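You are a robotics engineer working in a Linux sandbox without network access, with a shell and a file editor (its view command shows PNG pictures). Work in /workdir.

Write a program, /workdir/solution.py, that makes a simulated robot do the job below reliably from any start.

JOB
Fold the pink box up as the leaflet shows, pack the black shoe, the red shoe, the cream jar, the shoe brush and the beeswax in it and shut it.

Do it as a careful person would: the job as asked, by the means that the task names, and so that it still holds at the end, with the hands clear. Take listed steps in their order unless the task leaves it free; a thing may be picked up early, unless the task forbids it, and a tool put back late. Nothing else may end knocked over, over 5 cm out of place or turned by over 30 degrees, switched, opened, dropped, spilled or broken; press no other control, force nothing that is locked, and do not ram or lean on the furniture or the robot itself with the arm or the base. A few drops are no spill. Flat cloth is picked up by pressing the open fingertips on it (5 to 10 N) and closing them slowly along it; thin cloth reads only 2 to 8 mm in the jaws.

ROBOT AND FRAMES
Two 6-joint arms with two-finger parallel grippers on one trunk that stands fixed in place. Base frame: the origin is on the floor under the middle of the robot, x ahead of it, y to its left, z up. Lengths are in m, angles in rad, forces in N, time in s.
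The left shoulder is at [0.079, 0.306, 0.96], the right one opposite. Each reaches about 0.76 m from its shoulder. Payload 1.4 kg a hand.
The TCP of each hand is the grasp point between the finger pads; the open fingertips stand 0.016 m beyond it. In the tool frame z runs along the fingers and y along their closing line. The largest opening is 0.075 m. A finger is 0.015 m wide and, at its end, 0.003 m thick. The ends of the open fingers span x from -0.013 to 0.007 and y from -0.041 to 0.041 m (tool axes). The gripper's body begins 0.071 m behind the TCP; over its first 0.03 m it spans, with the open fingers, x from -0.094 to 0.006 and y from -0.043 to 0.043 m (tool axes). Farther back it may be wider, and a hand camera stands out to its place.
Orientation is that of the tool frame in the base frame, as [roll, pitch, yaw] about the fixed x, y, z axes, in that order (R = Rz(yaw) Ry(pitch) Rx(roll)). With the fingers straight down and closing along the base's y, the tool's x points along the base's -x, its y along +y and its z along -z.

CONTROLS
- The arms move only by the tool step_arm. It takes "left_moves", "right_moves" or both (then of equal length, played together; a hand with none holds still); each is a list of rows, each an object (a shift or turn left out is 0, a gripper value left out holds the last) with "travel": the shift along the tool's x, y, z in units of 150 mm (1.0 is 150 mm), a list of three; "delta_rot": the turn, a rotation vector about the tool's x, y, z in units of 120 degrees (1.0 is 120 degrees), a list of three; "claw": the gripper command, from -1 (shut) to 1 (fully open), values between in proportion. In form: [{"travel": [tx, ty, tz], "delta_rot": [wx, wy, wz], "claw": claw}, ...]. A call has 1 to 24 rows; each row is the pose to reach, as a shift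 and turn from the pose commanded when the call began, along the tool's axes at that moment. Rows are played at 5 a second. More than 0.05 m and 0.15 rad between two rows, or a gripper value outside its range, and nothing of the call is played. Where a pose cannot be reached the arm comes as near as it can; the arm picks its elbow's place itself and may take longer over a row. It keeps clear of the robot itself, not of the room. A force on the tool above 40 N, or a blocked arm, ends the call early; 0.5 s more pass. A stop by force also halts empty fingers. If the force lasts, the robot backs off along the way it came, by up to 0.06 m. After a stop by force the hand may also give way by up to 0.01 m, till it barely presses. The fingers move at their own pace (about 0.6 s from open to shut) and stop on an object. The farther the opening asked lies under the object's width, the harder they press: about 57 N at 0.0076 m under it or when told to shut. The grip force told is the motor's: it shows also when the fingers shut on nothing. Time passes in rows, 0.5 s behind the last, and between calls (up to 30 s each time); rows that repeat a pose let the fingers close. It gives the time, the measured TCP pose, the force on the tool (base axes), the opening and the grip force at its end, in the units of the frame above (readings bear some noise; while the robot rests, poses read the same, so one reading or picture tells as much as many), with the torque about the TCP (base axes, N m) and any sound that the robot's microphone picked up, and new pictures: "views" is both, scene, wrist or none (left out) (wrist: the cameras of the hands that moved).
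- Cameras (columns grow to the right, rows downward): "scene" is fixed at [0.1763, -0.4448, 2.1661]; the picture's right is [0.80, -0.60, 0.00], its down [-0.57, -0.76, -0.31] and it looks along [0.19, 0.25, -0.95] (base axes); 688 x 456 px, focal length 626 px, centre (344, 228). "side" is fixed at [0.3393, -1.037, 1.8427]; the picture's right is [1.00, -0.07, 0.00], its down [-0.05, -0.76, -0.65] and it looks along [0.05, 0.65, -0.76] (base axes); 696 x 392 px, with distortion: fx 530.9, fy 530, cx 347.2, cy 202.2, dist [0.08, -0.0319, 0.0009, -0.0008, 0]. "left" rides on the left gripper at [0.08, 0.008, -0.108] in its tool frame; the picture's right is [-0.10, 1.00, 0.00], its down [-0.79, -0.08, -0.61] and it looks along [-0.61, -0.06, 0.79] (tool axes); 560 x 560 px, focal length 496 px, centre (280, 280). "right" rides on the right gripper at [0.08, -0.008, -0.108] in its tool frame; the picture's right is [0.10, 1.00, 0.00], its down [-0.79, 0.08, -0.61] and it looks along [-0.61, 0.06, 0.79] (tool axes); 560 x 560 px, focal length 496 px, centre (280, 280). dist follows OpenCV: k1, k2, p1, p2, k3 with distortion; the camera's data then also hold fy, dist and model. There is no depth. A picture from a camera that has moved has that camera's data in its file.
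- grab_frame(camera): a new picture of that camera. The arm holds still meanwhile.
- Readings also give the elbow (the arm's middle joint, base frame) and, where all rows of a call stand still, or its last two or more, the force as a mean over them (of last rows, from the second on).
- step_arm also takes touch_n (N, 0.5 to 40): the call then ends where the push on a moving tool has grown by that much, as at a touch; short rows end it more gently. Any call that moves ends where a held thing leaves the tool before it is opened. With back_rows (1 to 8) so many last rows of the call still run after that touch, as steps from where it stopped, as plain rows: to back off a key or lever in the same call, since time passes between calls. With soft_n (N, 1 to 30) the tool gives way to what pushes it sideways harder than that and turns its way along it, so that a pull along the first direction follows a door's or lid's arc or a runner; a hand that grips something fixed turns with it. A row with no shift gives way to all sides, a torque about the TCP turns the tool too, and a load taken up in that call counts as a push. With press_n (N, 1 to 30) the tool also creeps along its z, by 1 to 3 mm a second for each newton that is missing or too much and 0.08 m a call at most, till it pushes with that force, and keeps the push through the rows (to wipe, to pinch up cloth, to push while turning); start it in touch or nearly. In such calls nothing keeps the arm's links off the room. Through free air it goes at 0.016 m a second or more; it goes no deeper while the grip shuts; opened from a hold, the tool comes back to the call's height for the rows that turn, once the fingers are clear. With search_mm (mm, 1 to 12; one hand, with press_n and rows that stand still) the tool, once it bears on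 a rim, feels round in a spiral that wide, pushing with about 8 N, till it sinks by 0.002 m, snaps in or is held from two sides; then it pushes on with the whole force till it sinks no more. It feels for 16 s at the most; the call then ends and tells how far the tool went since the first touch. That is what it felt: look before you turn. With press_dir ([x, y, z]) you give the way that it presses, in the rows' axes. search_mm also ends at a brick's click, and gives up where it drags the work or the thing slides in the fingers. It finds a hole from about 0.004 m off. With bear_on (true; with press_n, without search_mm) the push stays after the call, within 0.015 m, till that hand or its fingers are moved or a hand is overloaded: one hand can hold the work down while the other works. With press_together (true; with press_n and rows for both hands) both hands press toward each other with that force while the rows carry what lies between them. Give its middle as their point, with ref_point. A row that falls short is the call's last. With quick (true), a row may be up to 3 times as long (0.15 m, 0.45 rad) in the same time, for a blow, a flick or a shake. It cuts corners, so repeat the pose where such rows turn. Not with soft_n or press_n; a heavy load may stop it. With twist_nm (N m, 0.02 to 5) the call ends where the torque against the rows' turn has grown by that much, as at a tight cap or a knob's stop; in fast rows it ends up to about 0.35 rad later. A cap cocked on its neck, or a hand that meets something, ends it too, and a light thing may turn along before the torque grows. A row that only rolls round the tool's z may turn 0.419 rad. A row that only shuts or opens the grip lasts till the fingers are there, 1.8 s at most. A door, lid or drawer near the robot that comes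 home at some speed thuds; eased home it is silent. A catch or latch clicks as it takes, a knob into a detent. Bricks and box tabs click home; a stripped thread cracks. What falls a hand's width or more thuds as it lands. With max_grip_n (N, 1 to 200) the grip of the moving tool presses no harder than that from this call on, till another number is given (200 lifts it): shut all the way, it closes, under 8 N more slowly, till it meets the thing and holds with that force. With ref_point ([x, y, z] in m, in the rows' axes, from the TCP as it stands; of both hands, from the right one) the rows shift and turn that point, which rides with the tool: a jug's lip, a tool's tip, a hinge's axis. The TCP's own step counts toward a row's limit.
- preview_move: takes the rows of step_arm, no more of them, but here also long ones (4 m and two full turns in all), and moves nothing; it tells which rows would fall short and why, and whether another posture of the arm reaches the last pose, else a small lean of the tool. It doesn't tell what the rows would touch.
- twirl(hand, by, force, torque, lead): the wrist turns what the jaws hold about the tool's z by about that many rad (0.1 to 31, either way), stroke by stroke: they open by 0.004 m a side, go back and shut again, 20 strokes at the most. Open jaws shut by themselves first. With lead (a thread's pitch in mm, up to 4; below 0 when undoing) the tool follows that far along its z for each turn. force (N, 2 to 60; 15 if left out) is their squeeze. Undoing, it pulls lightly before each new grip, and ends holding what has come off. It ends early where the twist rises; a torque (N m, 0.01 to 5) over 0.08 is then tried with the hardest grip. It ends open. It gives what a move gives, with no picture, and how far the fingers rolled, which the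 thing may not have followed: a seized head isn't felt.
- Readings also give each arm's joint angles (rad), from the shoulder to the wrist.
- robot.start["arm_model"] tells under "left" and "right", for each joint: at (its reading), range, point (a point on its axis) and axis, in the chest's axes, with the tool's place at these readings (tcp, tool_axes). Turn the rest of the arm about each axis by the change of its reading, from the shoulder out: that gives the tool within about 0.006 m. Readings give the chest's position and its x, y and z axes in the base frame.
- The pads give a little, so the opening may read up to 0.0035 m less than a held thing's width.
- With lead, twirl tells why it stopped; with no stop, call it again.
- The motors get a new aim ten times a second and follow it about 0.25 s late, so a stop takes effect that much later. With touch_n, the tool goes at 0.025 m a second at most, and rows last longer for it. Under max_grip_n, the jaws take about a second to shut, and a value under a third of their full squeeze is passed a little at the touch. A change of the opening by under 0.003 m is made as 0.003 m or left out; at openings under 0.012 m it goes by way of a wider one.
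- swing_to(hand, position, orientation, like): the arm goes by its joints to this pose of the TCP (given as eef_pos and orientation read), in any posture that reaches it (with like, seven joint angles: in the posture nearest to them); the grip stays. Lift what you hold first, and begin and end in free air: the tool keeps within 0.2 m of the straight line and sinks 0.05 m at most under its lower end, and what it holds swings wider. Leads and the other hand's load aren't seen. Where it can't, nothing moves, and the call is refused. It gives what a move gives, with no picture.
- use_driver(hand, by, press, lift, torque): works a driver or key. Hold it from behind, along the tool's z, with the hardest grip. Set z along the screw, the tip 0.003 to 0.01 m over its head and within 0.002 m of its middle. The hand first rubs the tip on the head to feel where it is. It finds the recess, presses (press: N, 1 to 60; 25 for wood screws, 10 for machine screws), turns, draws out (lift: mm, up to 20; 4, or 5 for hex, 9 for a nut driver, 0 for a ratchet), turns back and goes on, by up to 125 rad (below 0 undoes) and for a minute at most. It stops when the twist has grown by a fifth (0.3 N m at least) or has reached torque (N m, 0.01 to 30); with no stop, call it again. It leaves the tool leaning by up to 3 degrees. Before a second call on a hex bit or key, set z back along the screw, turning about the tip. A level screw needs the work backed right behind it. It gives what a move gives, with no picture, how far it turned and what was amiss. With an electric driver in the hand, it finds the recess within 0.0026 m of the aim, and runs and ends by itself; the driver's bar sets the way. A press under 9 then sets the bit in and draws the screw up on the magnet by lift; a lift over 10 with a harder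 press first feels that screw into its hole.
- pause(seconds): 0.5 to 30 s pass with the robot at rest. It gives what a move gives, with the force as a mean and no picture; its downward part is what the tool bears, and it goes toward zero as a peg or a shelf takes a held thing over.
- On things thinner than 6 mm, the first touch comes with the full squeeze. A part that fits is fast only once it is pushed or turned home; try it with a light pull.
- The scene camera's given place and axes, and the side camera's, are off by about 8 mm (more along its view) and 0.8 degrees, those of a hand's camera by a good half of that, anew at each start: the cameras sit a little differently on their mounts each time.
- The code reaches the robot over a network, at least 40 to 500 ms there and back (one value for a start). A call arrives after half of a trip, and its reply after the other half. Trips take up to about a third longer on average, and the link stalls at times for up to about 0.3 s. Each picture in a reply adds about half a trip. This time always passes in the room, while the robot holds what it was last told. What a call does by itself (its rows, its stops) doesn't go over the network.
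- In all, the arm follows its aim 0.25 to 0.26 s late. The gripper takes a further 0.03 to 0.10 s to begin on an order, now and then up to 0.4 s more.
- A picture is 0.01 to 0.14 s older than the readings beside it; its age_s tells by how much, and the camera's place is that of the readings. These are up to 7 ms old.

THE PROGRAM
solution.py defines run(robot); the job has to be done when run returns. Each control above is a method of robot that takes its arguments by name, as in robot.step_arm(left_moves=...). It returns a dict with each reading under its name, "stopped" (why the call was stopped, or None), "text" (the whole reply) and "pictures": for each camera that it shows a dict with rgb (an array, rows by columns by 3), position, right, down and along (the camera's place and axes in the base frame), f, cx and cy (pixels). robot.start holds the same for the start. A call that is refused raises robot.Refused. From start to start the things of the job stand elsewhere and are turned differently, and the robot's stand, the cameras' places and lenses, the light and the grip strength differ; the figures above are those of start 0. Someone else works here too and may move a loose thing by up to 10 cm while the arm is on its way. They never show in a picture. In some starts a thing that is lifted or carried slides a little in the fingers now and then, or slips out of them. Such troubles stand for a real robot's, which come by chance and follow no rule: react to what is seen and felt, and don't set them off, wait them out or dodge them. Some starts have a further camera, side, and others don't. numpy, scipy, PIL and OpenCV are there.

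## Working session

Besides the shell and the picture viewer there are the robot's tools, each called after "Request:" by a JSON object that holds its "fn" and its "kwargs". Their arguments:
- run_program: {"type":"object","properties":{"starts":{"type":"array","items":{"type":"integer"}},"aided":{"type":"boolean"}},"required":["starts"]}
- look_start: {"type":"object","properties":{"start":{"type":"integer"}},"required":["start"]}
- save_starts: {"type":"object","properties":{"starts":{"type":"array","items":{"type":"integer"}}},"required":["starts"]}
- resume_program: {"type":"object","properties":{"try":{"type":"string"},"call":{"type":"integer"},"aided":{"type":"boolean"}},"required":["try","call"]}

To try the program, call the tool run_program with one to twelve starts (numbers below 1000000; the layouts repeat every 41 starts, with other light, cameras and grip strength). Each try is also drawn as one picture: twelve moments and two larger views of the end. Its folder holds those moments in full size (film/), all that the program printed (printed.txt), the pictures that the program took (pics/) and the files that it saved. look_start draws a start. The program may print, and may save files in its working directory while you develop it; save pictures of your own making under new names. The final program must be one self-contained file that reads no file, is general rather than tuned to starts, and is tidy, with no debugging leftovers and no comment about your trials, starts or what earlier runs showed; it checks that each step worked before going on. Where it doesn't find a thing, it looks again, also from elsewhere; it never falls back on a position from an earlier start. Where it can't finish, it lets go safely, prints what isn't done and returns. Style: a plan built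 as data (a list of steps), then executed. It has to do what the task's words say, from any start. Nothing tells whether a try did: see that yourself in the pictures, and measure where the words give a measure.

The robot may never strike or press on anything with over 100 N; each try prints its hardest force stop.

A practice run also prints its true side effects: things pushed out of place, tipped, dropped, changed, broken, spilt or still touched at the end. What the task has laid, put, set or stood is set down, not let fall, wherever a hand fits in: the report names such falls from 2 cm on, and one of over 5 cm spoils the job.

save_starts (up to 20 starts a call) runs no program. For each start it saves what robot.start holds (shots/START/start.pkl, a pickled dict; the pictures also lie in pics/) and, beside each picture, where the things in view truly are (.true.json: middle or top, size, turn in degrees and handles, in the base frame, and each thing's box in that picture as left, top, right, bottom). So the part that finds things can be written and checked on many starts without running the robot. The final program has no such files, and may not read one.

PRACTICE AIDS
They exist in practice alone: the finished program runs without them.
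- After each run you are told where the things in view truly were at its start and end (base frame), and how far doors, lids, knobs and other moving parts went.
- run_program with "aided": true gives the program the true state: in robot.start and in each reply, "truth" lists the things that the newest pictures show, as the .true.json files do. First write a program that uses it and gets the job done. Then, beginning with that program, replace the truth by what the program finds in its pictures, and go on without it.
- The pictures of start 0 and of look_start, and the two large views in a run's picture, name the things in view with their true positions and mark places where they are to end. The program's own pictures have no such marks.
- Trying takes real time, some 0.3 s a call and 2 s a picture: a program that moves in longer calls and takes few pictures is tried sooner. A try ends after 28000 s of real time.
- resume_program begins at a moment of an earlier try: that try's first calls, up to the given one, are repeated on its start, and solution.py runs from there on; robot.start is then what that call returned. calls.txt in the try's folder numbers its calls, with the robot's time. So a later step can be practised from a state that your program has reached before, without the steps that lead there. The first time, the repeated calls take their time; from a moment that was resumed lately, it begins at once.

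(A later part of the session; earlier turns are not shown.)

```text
truly, at the start (base frame, m): pink box middle [0.426, -0.145, 0.741], turned -11.0 degrees; black shoe middle [0.421, 0.212, 0.755], turned 8.0 degrees; pink box inside top [0.426, -0.143, 0.743], turned -11.0 degrees; red shoe middle [0.525, 0.265, 0.755], turned -63.0 degrees; cream jar middle [0.514, -0.403, 0.755], turned 36.0 degrees; shoe brush middle [0.393, -0.477, 0.753], turned -104.0 degrees; beeswax middle [0.371, -0.4, 0.751], turned -7.0 degrees; pink box inner wall middle [0.401, -0.279, 0.741], turned to 0.0 degrees (shut 90.0, open 0.0); pink box wall top middle [0.405, -0.256, 0.741], turned to -0.0 degrees (shut 90.0, open 0.0); pink box front wall middle [0.41, -0.233, 0.741], turned to -0.0 degrees (shut 90.0, open 0.0); pink box left front ear middle [0.27, -0.208, 0.741], turned to 0.0 degrees (shut 90.0, open 0.0); pink box left side middle [0.286, -0.118, 0.741], turned to 0.0 degrees (shut 90.0, open 0.0); pink box right front ear middle [0.549, -0.261, 0.741], turned to 0.0 degrees (shut 90.0, open 0.0); pink box back wall middle [0.443, -0.056, 0.741], turned to -0.0 degrees (shut 90.0, open 0.0); pink box left back ear middle [0.303, -0.031, 0.741], turned to 0.0 degrees (shut 90.0, open 0.0); pink box right side middle [0.566, -0.171, 0.741], turned to 0.0 degrees (shut 90.0, open 0.0)
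truly, at the end (base frame, m): pink box middle [0.453, -0.142, 0.741], turned 143.0 degrees; black shoe middle [0.431, -0.095, 0.758], turned -128.0 degrees; pink box inside top [0.452, -0.143, 0.743], turned 143.0 degrees; red shoe middle [0.399, -0.144, 0.758], turned -129.0 degrees; cream jar middle [0.533, -0.178, 0.758], turned 154.0 degrees; shoe brush middle [0.478, -0.211, 0.756], turned -128.0 degrees; beeswax middle [0.494, -0.148, 0.754], turned 51.0 degrees; orange last forepart middle [0.376, -0.545, 0.767], turned -90.0 degrees; red last forepart middle [0.377, -0.63, 0.767], turned -90.0 degrees; green last forepart middle [0.376, -0.715, 0.767], turned -90.0 degrees; yellow last forepart middle [0.521, -0.63, 0.767], turned -90.0 degrees; blue last forepart middle [0.521, -0.715, 0.767], turned -90.0 degrees
truly, parts that move: pink box inner wall turns from 90 (shut) to 0 (open) degrees: 0 at the start, 0 to 109.4 on the way, 102.1 at the end; pink box wall top turns from 90 (shut) to 0 (open) degrees: -0 at the start, -0.2 to 98.3 on the way, 76.7 at the end; pink box front wall turns from 90 (shut) to 0 (open) degrees: -0 at the start, -2.9 to 91.4 on the way, 89.5 at the end; pink box left front ear turns from 90 (shut) to 0 (open) degrees: 0 at the start, -26.5 to 153.2 on the way, 89.5 at the end; pink box left side turns from 90 (shut) to 0 (open) degrees: 0 at the start, 0 to 147.1 on the way, 88.5 at the end; pink box right front ear turns from 90 (shut) to 0 (open) degrees: 0 at the start, -31.2 to 152.5 on the way, 89.5 at the end; pink box back wall turns from 90 (shut) to 0 (open) degrees: -0 at the start, -1.2 to 90.6 on the way, 87.1 at the end; pink box left back ear turns from 90 (shut) to 0 (open) degrees: 0 at the start, -26.9 to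 151.7 on the way, 89.3 at the end
Setback: an arm cannot follow its way
Setback: the right side slipped off the finger
Setback: the right side slipped off the finger
The box is folded, packed and shut.

start 143: the program ran to its end; ended at 1296 s after 697 calls; force stops 0; side effects: none; picture: runs/108_start143/film.png
truly, at the start (base frame, m): pink box middle [0.448, -0.174, 0.741], turned -6.0 degrees; black shoe middle [0.485, 0.171, 0.755], turned -109.0 degrees; pink box inside top [0.448, -0.173, 0.743], turned -6.0 degrees; red shoe middle [0.338, 0.174, 0.755], turned -178.0 degrees; cream jar middle [0.617, -0.48, 0.755], turned -115.0 degrees; shoe brush middle [0.486, -0.409, 0.753], turned 83.0 degrees; beeswax middle [0.382, -0.442, 0.751], turned 172.0 degrees; pink box left lid wing middle [0.334, 0.015, 0.741], turned to 0.0 degrees (shut 90.0, open 0.0); pink box left front ear middle [0.298, -0.251, 0.741], turned to 0.0 degrees (shut 90.0, open 0.0); pink box left back ear middle [0.315, -0.072, 0.741], turned to 0.0 degrees (shut 90.0, open 0.0); pink box inner wall middle [0.435, -0.311, 0.741], turned to 0.0 degrees (shut 90.0, open 0.0); pink box wall top middle [0.437, -0.287, 0.741], turned to -0.0 degrees (shut 90.0, open 0.0); pink box front wall middle [0.439, -0.264, 0.741], turned to -0.0 degrees (shut 90.0, open 0.0); pink box left side middle [0.306, -0.16, 0.741], turned to 0.0 degrees (shut 90.0, open 0.0); pink box lid middle [0.465, -0.001, 0.741], turned to -0.0 degrees (shut 90.0, open 0.0); pink box lid flap middle [0.473, 0.079, 0.741], turned to 0.0 degrees (shut 90.0, open 0.0)
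truly, at the end (base frame, m): pink box middle [0.417, -0.045, 0.741], turned 149.0 degrees; black shoe middle [0.319, -0.279, 0.755], turned -140.0 degrees; pink box inside top [0.416, -0.047, 0.743], turned 149.0 degrees; red shoe middle [0.363, -0.05, 0.758], turned 60.0 degrees; cream jar middle [0.502, -0.067, 0.758], turned -111.0 degrees; shoe brush middle [0.453, -0.113, 0.756], turned 60.0 degrees; beeswax middle [0.458, -0.048, 0.754], turned -122.0 degrees; orange last forepart middle [0.376, -0.595, 0.767], turned -90.0 degrees; red last forepart middle [0.377, -0.68, 0.767], turned -90.0 degrees; green last forepart middle [0.376, -0.765, 0.767], turned -90.0 degrees; pink box lid flap middle [0.306, -0.233, 0.834], turned to 68.2 degrees (shut 90.0, open 0.0); yellow last forepart middle [0.521, -0.68, 0.767], turned -90.0 degrees; pink box left lid wing middle [0.438, -0.241, 0.804], turned to 86.8 degrees (shut 90.0, open 0.0); blue last forepart middle [0.521, -0.765, 0.767], turned -90.0 degrees; pink box lid middle [0.334, -0.185, 0.789], turned to -0.6 degrees (shut 90.0, open 0.0)
truly, parts that move: pink box left lid wing turns from 90 (shut) to 0 (open) degrees: 0 at the start, 0 to 148.5 on the way, 86.8 at the end; pink box left front ear turns from 90 (shut) to 0 (open) degrees: 0 at the start, -33.9 to 149.5 on the way, 89.5 at the end; pink box left back ear turns from 90 (shut) to 0 (open) degrees: 0 at the start, -34.5 to 151.5 on the way, 87.4 at the end; pink box inner wall turns from 90 (shut) to 0 (open) degrees: 0 at the start, -0.2 to 110.5 on the way, 100.4 at the end; pink box wall top turns from 90 (shut) to 0 (open) degrees: -0 at the start, -0.1 to 97.9 on the way, 78.4 at the end; pink box front wall turns from 90 (shut)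 to 0 (open) degrees: -0 at the start, -0.1 to 91.3 on the way, 89.4 at the end; pink box left side turns from 90 (shut) to 0 (open) degrees: 0 at the start, 0 to 149.4 on the way, 89.2 at the end; pink box lid turns from 90 (shut) to 0 (open) degrees: -0 at the start, -1.9 to 12.9 on the way, -0.6 at the end
Setback: the arms cannot reach what is to be done
Setback: there is no place for the box at which the arms can go on
Setback: there is no place for the box at which the arms can go on
Setback: there is no place for the box at which the arms can go on
Setback: there is no place for the box at which the arms can go on
Setback: there is no place for the box at which the arms can go on
Setback: there is no place for the box at which the arms can go on
Setback: there is no place for the box at which the arms can go on
Setback: there is no place for the box at which the arms can go on
Setback: there is no place for the box at which the arms can go on
Not done: pack the things; shut the lid

start 146: the program ran to its end; ended at 1590 s after 898 calls; force stops 0; side effects: none; picture: runs/108_start146/film.png
truly, at the start (base frame, m): pink box middle [0.451, -0.095, 0.741], turned -165.0 degrees; black shoe middle [0.658, 0.181, 0.755], turned 130.0 degrees; pink box inside top [0.451, -0.097, 0.743], turned -165.0 degrees; red shoe middle [0.477, 0.314, 0.755], turned -88.0 degrees; cream jar middle [0.464, -0.445, 0.755], turned 6.0 degrees; shoe brush middle [0.365, -0.484, 0.753], turned -88.0 degrees; beeswax middle [0.628, -0.458, 0.751], turned 169.0 degrees; red last forepart middle [0.427, -0.63, 0.767], turned -90.0 degrees; orange last forepart middle [0.426, -0.545, 0.767], turned -90.0 degrees; green last forepart middle [0.426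, -0.715, 0.767], turned -90.0 degrees; yellow last forepart middle [0.571, -0.63, 0.767], turned -90.0 degrees; pink box right lid wing middle [0.367, -0.3, 0.741], turned to 0.0 degrees (shut 90.0, open 0.0); blue last forepart middle [0.571, -0.715, 0.767], turned -90.0 degrees; pink box lid flap middle [0.515, -0.342, 0.741], turned to 0.0 degrees (shut 90.0, open 0.0); pink box right back ear middle [0.336, -0.217, 0.741], turned to 0.0 degrees (shut 90.0, open 0.0)
truly, at the end (base frame, m): pink box middle [0.481, -0.067, 0.741], turned 128.0 degrees; black shoe middle [0.757, 0.138, 0.755], turned 138.0 degrees; pink box inside top [0.48, -0.068, 0.743], turned 128.0 degrees; red shoe middle [0.428, -0.051, 0.758], turned -142.0 degrees; cream jar middle [0.545, -0.117, 0.758], turned 101.0 degrees; shoe brush middle [0.488, -0.139, 0.756], turned -143.0 degrees; beeswax middle [0.52, -0.085, 0.754], turned 40.0 degrees; orange last forepart middle [0.426, -0.545, 0.767], turned -90.0 degrees; red last forepart middle [0.427, -0.63, 0.767], turned -90.0 degrees; green last forepart middle [0.426, -0.715, 0.767], turned -90.0 degrees; pink box lid flap middle [0.314, -0.195, 0.846], turned to 67.5 degrees (shut 90.0, open 0.0); pink box left lid wing middle [0.432, -0.253, 0.811], turned to 86.6 degrees (shut 90.0, open 0.0); yellow last forepart middle [0.571, -0.63, 0.767], turned -90.0 degrees
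truly, parts that move: pink box right lid wing turns from 90 (shut) to 0 (open) degrees: 0 at the start, 0 to 148 on the way, 86.5 at the end; pink box lid flap turns from 90 (shut) to 0 (open) degrees: 0 at the start, 0 to 116.9 on the way, 67.5 at the end; pink box right back ear turns from 90 (shut) to 0 (open) degrees: 0 at the start, -27.8 to 151.4 on the way, 88.2 at the end; pink box right front ear turns from 90 (shut) to 0 (open) degrees: 0 at the start, -27.8 to 152.5 on the way, 89.5 at the end; pink box inner wall turns from 90 (shut) to 0 (open) degrees: 0 at the start, 0 to 108.7 on the way, 102.3 at the end; pink box wall top turns from 90 (shut) to 0 (open) degrees: -0 at the start, -0 to 98.4 on the way, 76.4 at the end; pink box front wall turns from 90 (shut) to 0 (open) degrees: -0 at the start, -0 to 91.4 on the way, 89.5 at the end; pink box right side turns from 90 (shut) to 0 (open) degrees: 0 at the start, 0 to 147.7 on the way, 88.5 at the end
Setback: the black shoe is not between the jaws
Setback: the black shoe is not between the jaws
Setback: the black shoe is not between the jaws
Setback: the black shoe is not between the jaws
Setback: the black shoe is not between the jaws
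Setback: the black shoe is not between the jaws
Setback: the black shoe is not between the jaws
Setback: there is no place for the box at which the arms can go on
Not done: pack the things; shut the lid
```

```bash
cd /workdir; sort -n v/alldry.txt | grep -v "setbacks 0 long 0" | cut -c1-150; cat src/j_shut.py
```

```text
# ---------------------------------------------------------------- shutting the lid

class Sweep(Way):
    """The fingers' slanted edges raise the lid and hook over its rim; then their tips press it down."""

    WALL, LID, TORQUE, GAP = 41.1, 128.1, 240.0, 50.0
    RAMP, HOOK = np.array([-24.0, 0, -8]), np.array([-45.0, 0, -31])

    def __init__(self, angles, phase):
        self.frame, self.rest, self.phase = crease_frame(angles, "back wall"), angles["back wall"] + angles["lid"], phase
        self.reach = 54.0

    def at(self, spot, x, z, lean, force):
        return Pose(self.frame @ shift(x, 0, z) @ ry(lean) @ rz(180) @ DOWN @ shift(*-spot), self.GAP,
                    self.frame[:3, :3] @ (force[0], 0, force[1]), spot)

    def behind(self, angle):
        """The lid and the back wall rise as one."""
        radius, spot = self.WALL + self.LID + 1, self.RAMP + (self.HOOK - self.RAMP) * np.clip((angle - 72) / 24, 0, 1)
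        need = self.TORQUE / radius * np.clip((angle - self.rest) / 25, 0, 1)
        return self.at(spot, radius * cos(angle), radius * sin(angle), np.clip(95 - angle, 0, 45), (-need * sin(angle), need * cos(angle)))

    def hooked(self, slope):
        """Pushing down the lid keeps the box from sliding."""
        need, along = self.TORQUE / self.LID, np.interp(slope, (50, 75), (2, 5))
        force = along * cos(slope) - need * sin(slope), -along * sin(slope) - need * cos(slope)
        return self.at(self.HOOK, -(self.LID + 1) * cos(slope), self.WALL + (self.LID + 1) * sin(slope), np.interp(slope, (38, 56), (-12, 0)), force)

    def on_lid(self, slope, lean=45, back=-0.3, down=4.5):
        off = CARD / 2 + FINGER_END * abs(sin(lean - slope))
        x, z = off * sin(slope) - self.reach * cos(slope), self.WALL + self.reach * sin(slope) + off * cos(slope)
        return self.at(np.array([0, 0, TIP]), x, z, lean, (back, -down))

    def feel_lid(self, lean=45):
        """The lid's slope, and how far along it the fingertips stand. They sink in a little as they press."""
        x, _, z = apply(inverse(self.frame) @ self.arm.tool(), (0, 0, TIP)) - (0, 0, self.WALL)
        off = CARD / 2 + FINGER_END * abs(sin(lean - bearing(-x, z))) - 0.19 * length(self.arm.push())
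        return bearing(-x, z) - bearing(np.hypot(x, z), off), np.hypot(x, z)

    def outline(self):
        start = self.behind(self.rest - 10)
        return [[Pose(shift(z=60) @ start.tool, self.GAP), start, self.behind(70), self.behind(98), self.hooked(78)],
                [self.hooked(56), self.hooked(36), self.on_lid(31, -12), self.on_lid(28, 15), self.on_lid(0, 0, 0, 13)],
                [self.on_lid(26), self.on_lid(8, 45, -4.5, 12)]][self.phase]


class Shoehorn(Finger):
    """The back of a finger folds the lid's flap in by its edge, and guides that down behind the front wall."""

    STAGES = ((23, 2, 65, 0.5), (23, -5, 58, 2.6), (23, -11, 53, 3.5), (22, -16, 50, 3.9))      # the lid's slope, x, z, push
    DESCENT = ((18, -16, 43, 3.9), (14, -15, 38, 3.7), (10, -14, 38, 3.2))

    def tip(self, x, z, push=0.0):
        return self.at(x + 2.7, z, 20, 60.0, (-push, 0), inner=True)

    def holds_flap(self):
        """Whether the finger is behind the front wall with the flap against it."""
        return -22 < self.place()[0] < -7.5 and self.push()[0] < -1.8

    def outline(self):
        return [self.tip(32, 95), self.tip(22, 66), self.tip(*self.STAGES[-1][1:]), self.tip(*self.DESCENT[1][1:])]


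def shut_ways(angles, _):
    walls, frame = surface(angles, family("back wall") + FRONT), crease_frame(angles, "front wall")
    horns = [Shoehorn(frame, sense, pitch) for sense in (1, -1) for pitch in (-30, -20, -10, 0, 10, 20)]
    helps = (Ways(front_pinches(-100, -70, 70, 100), surface({**angles, "back wall": 90, "lid": 12}, FRONT)), None,
             Ways(horns, surface({**angles, "back wall": 90, "lid": 77}, FRONT + ["lid", "lid flap"])))
    return [(Ways([Sweep(angles, phase)], walls), help) for phase, help in enumerate(helps)]


def lower_lid(cell, sweep, pinch):
    """Bring the lid up and over till its flap hangs just above the front wall."""
    arm, (top, start) = sweep.arm, sweep.outline()[:2]
    arm.move(top, top, top.toward(start, 0.5))
    arm.settle(1.5)
    arm.move(start, step=12)
    arm.move(*[sweep.behind(angle) for angle in np.linspace(sweep.rest - 6, 98, 18)], sweep.hooked(80), step=10)
    show("hooked", sweep)
    expect(arm.push()[2] < -1.8, "the fingers did not hook over the lid's rim")
    cell.world.set_angle("back wall", 90, 1)
    cell.world.set_angle("lid", 12, 3)
    let_go(pinch)
    park(cell, pinch.arm.hand)
    arm.move(*[sweep.hooked(slope) for slope in (74, 68, 62, 56, 52, 48, 44, 40, 36)], step=6)
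    show(36, sweep)
    arm.move(*[sweep.on_lid(*stage) for stage in ((33, -12), (31, -12), (29, 0), (28, 15), (27, 30), (26, 45))], step=6)
    show(26, sweep)
    cell.world.set_angle("lid", 64, 3)


def lead_lid(cell, sweep, horn, slope, x, z, push, within=2.0):
    """Bring the lid to a slope, with the force that this turns out to take, and the other hand to a place."""
    for _ in range(5):
        down = sweep.press + 0.7 * push
        cell.move({sweep.arm: [sweep.on_lid(slope, 45, -0.3 - max(0.75 * push, 0.38 * down - 1), down)],
                   horn.arm: [horn.tip(x, z, push)]}, step=4, turn=3)
        off = sweep.feel_lid()[0] - slope
        show(("A", slope, "%.1f %.1f" % (off, down)), sweep); show("   B", horn)  #D
        sweep.press = np.clip(sweep.press + np.clip(0.45 * off, -3, 3), -4, 18)
        if abs(off) < within:
            return True
    return False


def steer_flap_in(cell, sweep, horn):
    """One hand presses the lid down while the other holds its flap in. Tells whether that has gone inside."""
    sweep.reach, sweep.press = sweep.feel_lid()[1], 3.5
    lead_lid(cell, sweep, horn, 23, 22, 66, 0, within=1.5)
    horn.arm.settle()
    for stage in horn.STAGES:
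        lead_lid(cell, sweep, horn, *stage)
    for more in (1, 2):
        if horn.place()[0] > -10:
            lead_lid(cell, sweep, horn, *np.add(horn.STAGES[-1], (0, 0, 0, more)))
    inside = all(horn.holds_flap() and lead_lid(cell, sweep, horn, *stage, within=3.5) for stage in horn.DESCENT[:-1])
    if inside:      # the lid goes on down only as far as the finger lets it
        lead_lid(cell, sweep, horn, *horn.DESCENT[-1])
    x, z = horn.place()
    horn.arm.move(horn.tip(x - 2.7, z, 1.5), horn.tip(x + 2, max(z, 52)), horn.tip(32, 75), step=5)
    show(("out", inside), sweep)
    return inside


def press_home(sweep):
    """Press the lid right down and ease off. Tells whether it stays down."""
    arm = sweep.arm
    arm.move(sweep.on_lid(4, 20, 0, 12), sweep.on_lid(0, 0, 0, 13), sweep.on_lid(0, 0, 0, 13), step=4)
    show("home", sweep)
    arm.cell.call("pause", seconds=5)
    arm.move(sweep.on_lid(0, 0, 0, 0.1), sweep.on_lid(16, 0, 0, 0.1), step=3)
    arm.cell.call("pause", seconds=3)
    show("eased", sweep)
    return arm.push()[2] > -1.5


def tuck_flap(cell, sweep, horn):
    """The lid would spring open if it were let go, so it stays under the fingers till its flap is in and holds it."""
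    for _ in range(4):
        with contextlib.suppress(Stuck, cell.robot.Refused):
            travel(horn.arm, horn.outline()[0])
            cell.world.set_angle("lid", 90 - sweep.feel_lid()[0], 3)
            with contextlib.suppress(Stuck):
                check_box(cell, [horn.arm.hand], sweep, horn)
            print("  lid felt", sweep.feel_lid(), believed(cell.world), truebox())  #D
            if steer_flap_in(cell, sweep, horn):
                park(cell, horn.arm.hand)
                if press_home(sweep):
                    break
        sweep.arm.astray = horn.arm.astray = 0.0
        sweep.arm.move(sweep.on_lid(25, 45, -1.5, 3), step=4)
        if sweep.feel_lid()[0] < 18:
            break
    sweep.arm.move(Pose(shift(z=50) @ sweep.arm.goal.tool), step=8)


def shut_lid(cell, _, sweep, pinch, *later):
    world, before, horn = cell.world, cell.world.box(), later[-1]
    take_places(cell, sweep, pinch)
    horn.follow(before, world.box())
    try:
        lower_lid(cell, sweep, pinch)
        tuck_flap(cell, sweep, horn)
        for crease, angle in (("back wall", 88), ("lid", 93), ("lid flap", 86)):
            world.set_angle(crease, angle, 1.5)
        park(cell)
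        view = cell.look("scene")
        find_box(world, view)
        print("  lid covers %.2f" % world.card_share(view, "lid"))  #D
        expect(world.card_share(view, "lid") > 0.95, "the lid has come open again")
    except (Stuck, cell.robot.Refused):
        world.set_angle("back wall", 50, 12)
        world.set_angle("lid", 0.6 * world.angle("lid"), 20)
        raise
```

```bash
cd /workdir && cat tk.sh; for s in 135 139; do echo ---- $s; ./tk.sh 108 $s 45 | cut -c1-210; done
```

```text
#!/bin/bash
# tk.sh RUN START: the first tuck attempt, compact
awk '/lid felt/{n++} n==1' runs/$1_start$2/log.txt | grep "('A'\|   B \|('out'\|home\|eased\|lid covers\|Setback" | sed -E 's/ (FL|FR|BL|BR|FW|WT|IW|SL|SR)-?[0-9]+//g; s/ g[0-9.]+\/[0-9]+//' | awk '/\(.A.,/{a=$0; next} /   B /{sub(/ BW.*/,"",a); sub(/miss.*P/,"P",a); $1=""; print a, $0; next} {print}' | cut -c1-170 | head -${3:-30}
---- 135
  911 ('A', 23, '0.3 3.5') P [-0.  -0.2 -2.9]  B tip [53.1 59.3] P [-0.1 -0.1 -0.3] BW91 LID68 WL87 FLAP68
  916 ('A', 23, '0.1 4.0') P [-0.  -0.1 -3.2]  B tip [ 1.8 66.6] P [-0.2 -0.4 0.3] BW91 LID68 FLAP69
  917 ('A', 23, '-2.5 5.5') P [-0.1  0.  -2.6]  B tip [-6.3 61.8] P [-2.4 0.2 -0.5] BW90 LID70 FLAP82
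  918 ('A', 23, '-2.7 4.4') P [-0.1  0.  -1.5]  B tip [-6.1 61.9] P [-2.4 0.1 -0.5] BW90 LID70 FLAP82
  919 ('A', 23, '-2.6 3.2') P [-0.1 -0.2 -0.4]  B tip [-6.2 61.9] P [-2.4 0.1 -0.5] BW90 LID71 FLAP82
  920 ('A', 23, '-0.5 2.0') P [0.1 0.3 0.1]  B tip [-8.8 62.6] P [-1.8 0.1 -0.5] BW87 LID73 FLAP82
  921 ('A', 23, '-0.8 2.4') P [0.1 0.  0.3]  B tip [-15.2 60. ] P [-2.7 -0.2 -1. ] BW86 LID75 FLAP92
  922 ('A', 22, '0.4 2.3') P [ 0.7 -0.7 -0.5]  B tip [-20.3 57.2] P [-3.1 -0.2 -1. ] BW85 LID76 FLAP100
  923 ('A', 18, '2.9 2.5') P [ 0.8 -1.  -1.4]  B tip [-22.5 51.9] P [-2.8 -0.3 -1.1] BW85 LID78 FLAP96
  924 ('out', False) miss [ 3.2 -7.9  4.8] P [ 0.7 -0.7 -1.4] BW87 LID76 WR87 FLAP68
---- 139
  762 ('A', 23, '2.0 3.5') P [ 0.9 -0.9 -4.2]  B tip [51.7 57.8] P [ 0.1 -0.2 -0.1] BW91 LID68 FLAP68
  763 ('A', 23, '1.8 4.4') P [ 0.8 -0.9 -4.8]  B tip [51.7 57.8] P [ 0.1 -0.2 -0.1] BW91 LID68 FLAP68
  764 ('A', 23, '0.0 5.2') P [ 0.5 -0.5 -4.4]  B tip [51.7 57.8] P [ 0.1 -0.2 -0.1] BW91 LID69 FLAP68
  769 ('A', 23, '-0.5 5.6') P [ 0.4 -0.2 -4.3]  B tip [ 2.6 63.9] P [0.1 0. 0.3] BW91 LID70 FLAP68
  770 ('A', 23, '-2.8 6.8') P [-0.  -0.  -4.1]  B tip [-5.7 59. ] P [-1.8 -0.1 -0. ] BW90 LID73 FLAP80
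  771 ('A', 23, '-3.7 5.6') P [-0.2  0.1 -2.4]  B tip [-5.7 58.6] P [-1.8 -0.1 0.1] BW90 LID73 FLAP80
  772 ('A', 23, '-3.6 3.9') P [ 0.2 -0.2 -1.2]  B tip [-5.8 58.6] P [-1.8 -0.1 0.1] BW90 LID73 FLAP80
  773 ('A', 23, '-2.3 2.3') P [ 0.2 -0.3  0.1]  B tip [-8.1 59.1] P [-1.4 -0.1 0.1] BW87 LID75 FLAP80
  774 ('A', 23, '2.3 1.3') P [-0.6  0.6  0.7]  B tip [-8.9 59.7] P [-1.2 -0.1 0. ] BW86 LID76 FLAP80
  775 ('A', 23, '1.1 2.9') P [ 0.3 -0.3 -1.1]  B tip [-19.7 57.6] P [-1.3 -0.4 -0.2] BW85 LID78 FLAP81
  776 ('A', 22, '0.3 3.7') P [ 0.5 -0.6 -1.5]  B tip [-23.8 55.6] P [-2. -0.1 -0.7] BW85 LID80 FLAP84
  777 ('out', False) miss [ 1.9 -5.1  1.5] P [ 0.5 -0.6 -1.5] BW85 LID80 WR87 FLAP68
```

```bash
cd /workdir && for s in 135 139; do echo ---- $s; awk '/== STAGE 9/{f=1} f' runs/108_start$s/log.txt | grep -v "    see\|CHECK\|heard" | sed -E 's/ (FL|FR|BL|BR|FW|WT|IW|SL|SR|WL|WR)-?[0-9]+//g' | awk '/Setback/{n++} n<1' | cut -c1-190; done
```

```text
---- 135
== STAGE 9 shut the lid
== station [400. 110.  30.] 0.67
== leg [401.4  43.5  14.9] [400. 110.  30.] 5 of 5 left
  check ['left'] True [1.5 0.1]
  875 hold miss [-0.8 -1.5  0.4] P [ 0.2  0.3 -0. ] g8.5/56 BW32
  survey [405.4 108.2  29.5] BW26 LID8 FLAP76 | 392 113 z741 yaw30 t0 FLAP68 missing [] bee[14 -5] cre[12 -3] sho[14 -4] red[14 -3] bla[11 -5]
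== DO lid score 16 at [405.4 108.2  29.5] Sweep l{} FrontPinch r{} Sweep l{} Sweep l{} Shoehorn r{sense1, along0, pitch-20}
  check ['right', 'left'] True [5.  0.4]
  893 hold miss [ 2.4 -0.2  1.4] P [-0.1  0.1 -0.4] g8.8/57 FLAP68
  check ['left', 'right'] True [3.2 0.1]
  901 hooked miss [ 1.8 -1.6 -3.9] P [-0.2 -0.4 -3. ] g50.0/0 BW91 LID14 FLAP68
  905 36 miss [-4.5  4.  -0.4] P [ 0.1 -0.8 -2.2] g50.0/0 BW91 LID55 FLAP68
  906 26 miss [-5.   3.4 -6.6] P [-0.5  0.1 -1.9] g50.0/0 BW91 LID69 FLAP68
  check ['right'] True [1. 0.]
  lid felt (np.float64(22.409087615850954), np.float64(45.48680196421884)) BW90 LID69 FLAP76 393 112 z741 yaw30 t0
  911 ('A', 23, '0.3 3.5') miss [-1.4 -0.6 -0.8] P [-0.  -0.2 -2.9] g50.0/0 BW91 LID68 FLAP68
  911    B tip [53.1 59.3] P [-0.1 -0.1 -0.3] g59.8/0 BW91 LID68 FLAP68
  916 ('A', 23, '0.1 4.0') miss [-1.6 -0.6 -1.1] P [-0.  -0.1 -3.2] g50.0/0 BW91 LID68 FLAP69
  916    B tip [ 1.8 66.6] P [-0.2 -0.4  0.3] g59.8/0 BW91 LID68 FLAP69
  917 ('A', 23, '-2.5 5.5') miss [-2.4 -2.3 -2.5] P [-0.1  0.  -2.6] g50.0/0 BW90 LID70 FLAP82
  917    B tip [-6.3 61.8] P [-2.4  0.2 -0.5] g59.8/0 BW90 LID70 FLAP82
  918 ('A', 23, '-2.7 4.4') miss [-2.3 -2.5 -2.4] P [-0.1  0.  -1.5] g50.0/0 BW90 LID70 FLAP82
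  918    B tip [-6.1 61.9] P [-2.4  0.1 -0.5] g59.8/0 BW90 LID70 FLAP82
  919 ('A', 23, '-2.6 3.2') miss [-2.  -2.7 -2. ] P [-0.1 -0.2 -0.4] g50.0/0 BW90 LID71 FLAP82
  919    B tip [-6.2 61.9] P [-2.4  0.1 -0.5] g59.8/0 BW90 LID71 FLAP82
  920 ('A', 23, '-0.5 2.0') miss [ 0.7 -5.2  1. ] P [0.1 0.3 0.1] g50.0/0 BW87 LID73 FLAP82
  920    B tip [-8.8 62.6] P [-1.8  0.1 -0.5] g59.8/0 BW87 LID73 FLAP82
  921 ('A', 23, '-0.8 2.4') miss [ 0.7 -6.3  1.2] P [0.1 0.  0.3] g50.0/0 BW86 LID75 FLAP92
  921    B tip [-15.2  60. ] P [-2.7 -0.2 -1. ] g59.8/0 BW86 LID75 FLAP92
  922 ('A', 22, '0.4 2.3') miss [ 0.7 -6.5  2. ] P [ 0.7 -0.7 -0.5] g50.0/0 BW85 LID76 FLAP100
  922    B tip [-20.3  57.2] P [-3.1 -0.2 -1. ] g59.8/0 BW85 LID76 FLAP100
  923 ('A', 18, '2.9 2.5') miss [ 2.7 -7.   4.1] P [ 0.8 -1.  -1.4] g50.0/0 BW85 LID78 FLAP96
  923    B tip [-22.5  51.9] P [-2.8 -0.3 -1.1] g59.8/0 BW85 LID78 FLAP96
  924 ('out', False) miss [ 3.2 -7.9  4.8] P [ 0.7 -0.7 -1.4] g50.0/0 BW87 LID76 FLAP68
  check ['right'] True [2.9 0.8]
  lid felt (np.float64(25.27878583717922), np.float64(54.76396460330049)) BW90 LID67 FLAP81 389 119 z741 yaw32 t0
  930 ('A', 23, '-0.3 3.5') miss [-0.5 -1.  -0.8] P [-0.4  0.4 -2.2] g50.0/0 BW86 LID76 FLAP68
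  930    B tip [54.3 60.4] P [-0.3  0.1 -0.8] g59.8/0 BW86 LID76 FLAP68
  932 ('A', 23, '-0.4 3.7') miss [-0.6 -0.9 -1.1] P [-0.2 -0.1 -2.5] g50.0/0 BW86 LID76 FLAP68
  932    B tip [ 1.9 64.7] P [ 0.1 -0.2  0.4] g59.8/0 BW86 LID76 FLAP68
  933 ('A', 23, '-2.4 5.0') miss [-0.1 -1.9 -2.3] P [-0.4 -0.1 -1.7] g50.0/0 BW87 LID76 FLAP71
  933    B tip [-12.   62.1] P [-1.   0.  -0.4] g59.8/0 BW87 LID76 FLAP71
  934 ('A', 23, '-2.8 3.9') miss [-0.4 -2.1 -2.5] P [-0.2 -0.  -0.6] g50.0/0 BW86 LID77 FLAP72
  934    B tip [-12.3  61.7] P [-0.8 -0.2 -0.2] g59.8/0 BW86 LID77 FLAP72
  935 ('A', 23, '-2.1 2.6') miss [ 0.5 -5.  -1. ] P [-0.7  0.8  1.2] g50.0/0 BW86 LID77 FLAP72
  935    B tip [-12.4  61.7] P [-0.8 -0.1 -0.2] g59.8/0 BW86 LID77 FLAP72
  936 ('A', 23, '0.2 1.7') miss [ 3.7 -7.8  3.1] P [-0.4  0.9  1. ] g50.0/0 BW86 LID77 FLAP72
  936    B tip [-12.6  61.6] P [-0.8 -0.2 -0.2] g59.8/0 BW86 LID77 FLAP72
  937 ('A', 23, '0.1 2.4') miss [ 4.7 -8.9  3.6] P [-0.7  0.8  1. ] g50.0/0 BW85 LID78 FLAP75
  937    B tip [-23.9  61.1] P [-1.1  0.2 -0.9] g59.8/0 BW85 LID78 FLAP75
  938 ('A', 22, '0.6 2.8') miss [ 4.3 -8.7  3.9] P [-0.2  0.5  0.1] g50.0/0 BW85 LID79 FLAP77
  938    B tip [-29.2  56.9] P [-1.2 -0.1 -0.5] g59.8/0 BW85 LID79 FLAP77
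  939 ('out', False) miss [ 4.4 -8.9  4. ] P [-0.2  0.5  0.2] g50.0/0 BW86 LID79 FLAP68
  check ['right'] False [0. 0.]
  lid felt (np.float64(24.879753245447898), np.float64(61.66624914067669)) BW90 LID65 FLAP81 380 134 z741 yaw33 t0
  945 ('A', 23, '-1.8 3.5') miss [-1.2 -1.1 -2.4] P [-1.1  0.9 -0.8] g50.0/0 BW86 LID80 FLAP68
  945    B tip [54.3 59.4] P [-0.1 -0.2 -0.4] g59.8/0 BW86 LID80 FLAP68
  946 ('A', 23, '-1.6 2.7') miss [-0.9 -1.3 -2. ] P [-0.9  0.6 -0.4] g50.0/0 BW86 LID80 FLAP68
  946    B tip [53.2 59.6] P [-0.1 -0.2 -0.3] g59.8/0 BW86 LID80 FLAP68
  947 ('A', 23, '-0.7 2.0') miss [-0.5 -1.2 -0.9] P [-0.5  0.3 -0.7] g50.0/0 BW87 LID78 FLAP68
  947    B tip [53.2 59.5] P [-0.1 -0.2 -0.3] g59.8/0 BW87 LID78 FLAP68
  950 ('A', 23, '-0.5 2.0') miss [-0.4 -1.7 -0.5] P [-0.3 -0.  -0.7] g50.0/0 BW88 LID77 FLAP68
  950    B tip [ 1.6 65.2] P [ 0.1 -0.2  0.4] g59.8/0 BW88 LID77 FLAP68
  951 ('A', 23, '-0.7 3.3') miss [-0.6 -2.9 -0.5] P [ 0.1 -0.9 -1.4] g50.0/0 BW88 LID76 FLAP68
  951    B tip [-17.9  62.5] P [-0.2  0.2 -0. ] g59.8/0 BW88 LID76 FLAP68
  952 ('A', 23, '-1.8 3.5') miss [ 0.3 -4.1 -1. ] P [ 0.2 -0.5 -0.5] g50.0/0 BW89 LID76 FLAP68
  952    B tip [-26.7  58.2] P [-0.2  0.1 -0.1] g59.8/0 BW89 LID76 FLAP68
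  953 ('A', 22, '-0.2 3.0') miss [ 2.4 -6.8  2.1] P [ 0.  -0.1 -0.3] g50.0/0 BW85 LID80 FLAP71
  953    B tip [-31.   58.3] P [-1.3  0.6 -1.1] g59.8/0 BW85 LID80 FLAP71
  954 ('out', False) miss [ 2.6 -7.   2.3] P [ 0.1 -0.1 -0.3] g50.0/0 BW86 LID80 FLAP68
  check ['right'] False [0. 0.]
  lid felt (np.float64(24.710829080314966), np.float64(65.82754886041488)) BW90 LID65 FLAP81 378 138 z741 yaw33 t0
  960 ('A', 23, '-1.7 3.5') miss [-0.8 -1.2 -2.3] P [-0.6  0.5 -1.1] g50.0/0 BW86 LID80 FLAP68
  960    B tip [53.2 60.3] P [-0.   0.  -0.6] g59.8/0 BW86 LID80 FLAP68
  961 ('A', 23, '-1.7 2.7') miss [-0.7 -1.3 -2.1] P [-0.7  0.7 -0.4] g50.0/0 BW86 LID80 FLAP68
  961    B tip [53.1 60.4] P [-0.   0.1 -0.7] g59.8/0 BW86 LID80 FLAP68
  962 ('A', 23, '-1.4 1.9') miss [-0.3 -1.  -1.7] P [-0.5  0.5 -0.1] g50.0/0 BW86 LID80 FLAP68
  962    B tip [53.1 60.3] P [-0.   0.1 -0.6] g59.8/0 BW86 LID80 FLAP68
  964 ('A', 23, '-0.4 1.7') miss [ 0.4 -2.3 -0. ] P [-0.1  0.3 -0.5] g50.0/0 BW88 LID77 FLAP68
  964    B tip [ 0.9 62.8] P [ 0.2 -0.1  1. ] g59.8/0 BW88 LID77 FLAP68
  965 ('A', 23, '-0.5 2.9') miss [ 0.7 -3.5  0.2] P [ 0.3 -0.5 -1.2] g50.0/0 BW88 LID77 FLAP68
  965    B tip [-18.1  61. ] P [ 0.2 -0.   0.5] g59.8/0 BW88 LID77 FLAP68
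  966 ('A', 23, '-0.6 3.3') miss [ 1.8 -6.5  1.4] P [-0.2 -0.1 -0.5] g50.0/0 BW88 LID76 FLAP69
  966    B tip [-28.1  56. ] P [0.2 0.  0.6] g59.8/0 BW88 LID76 FLAP69
  967 ('A', 22, '-0.8 3.3') miss [ 1.9 -7.5  1.5] P [-0.2  0.1 -0. ] g50.0/0 BW87 LID78 FLAP71
  967    B tip [-30.6  54.4] P [-1.   0.4 -0.2] g59.8/0 BW87 LID78 FLAP71
  968 ('out', False) miss [ 2.2 -7.3  1.6] P [-0.2  0.2 -0.1] g50.0/0 BW86 LID80 FLAP68
  lid covers 0.71
---- 139
== STAGE 9 shut the lid
== station [390.  75.  30.] 0.54
== leg [440.5   5.2  96.9] [390.  75.  30.] 20 of 20 right
  check ['right'] True [4.8 0.2]
  724 hold miss [-1.6  0.7  0.5] P [ 0.  -0.4 -0.1] g8.7/53 BW33
```

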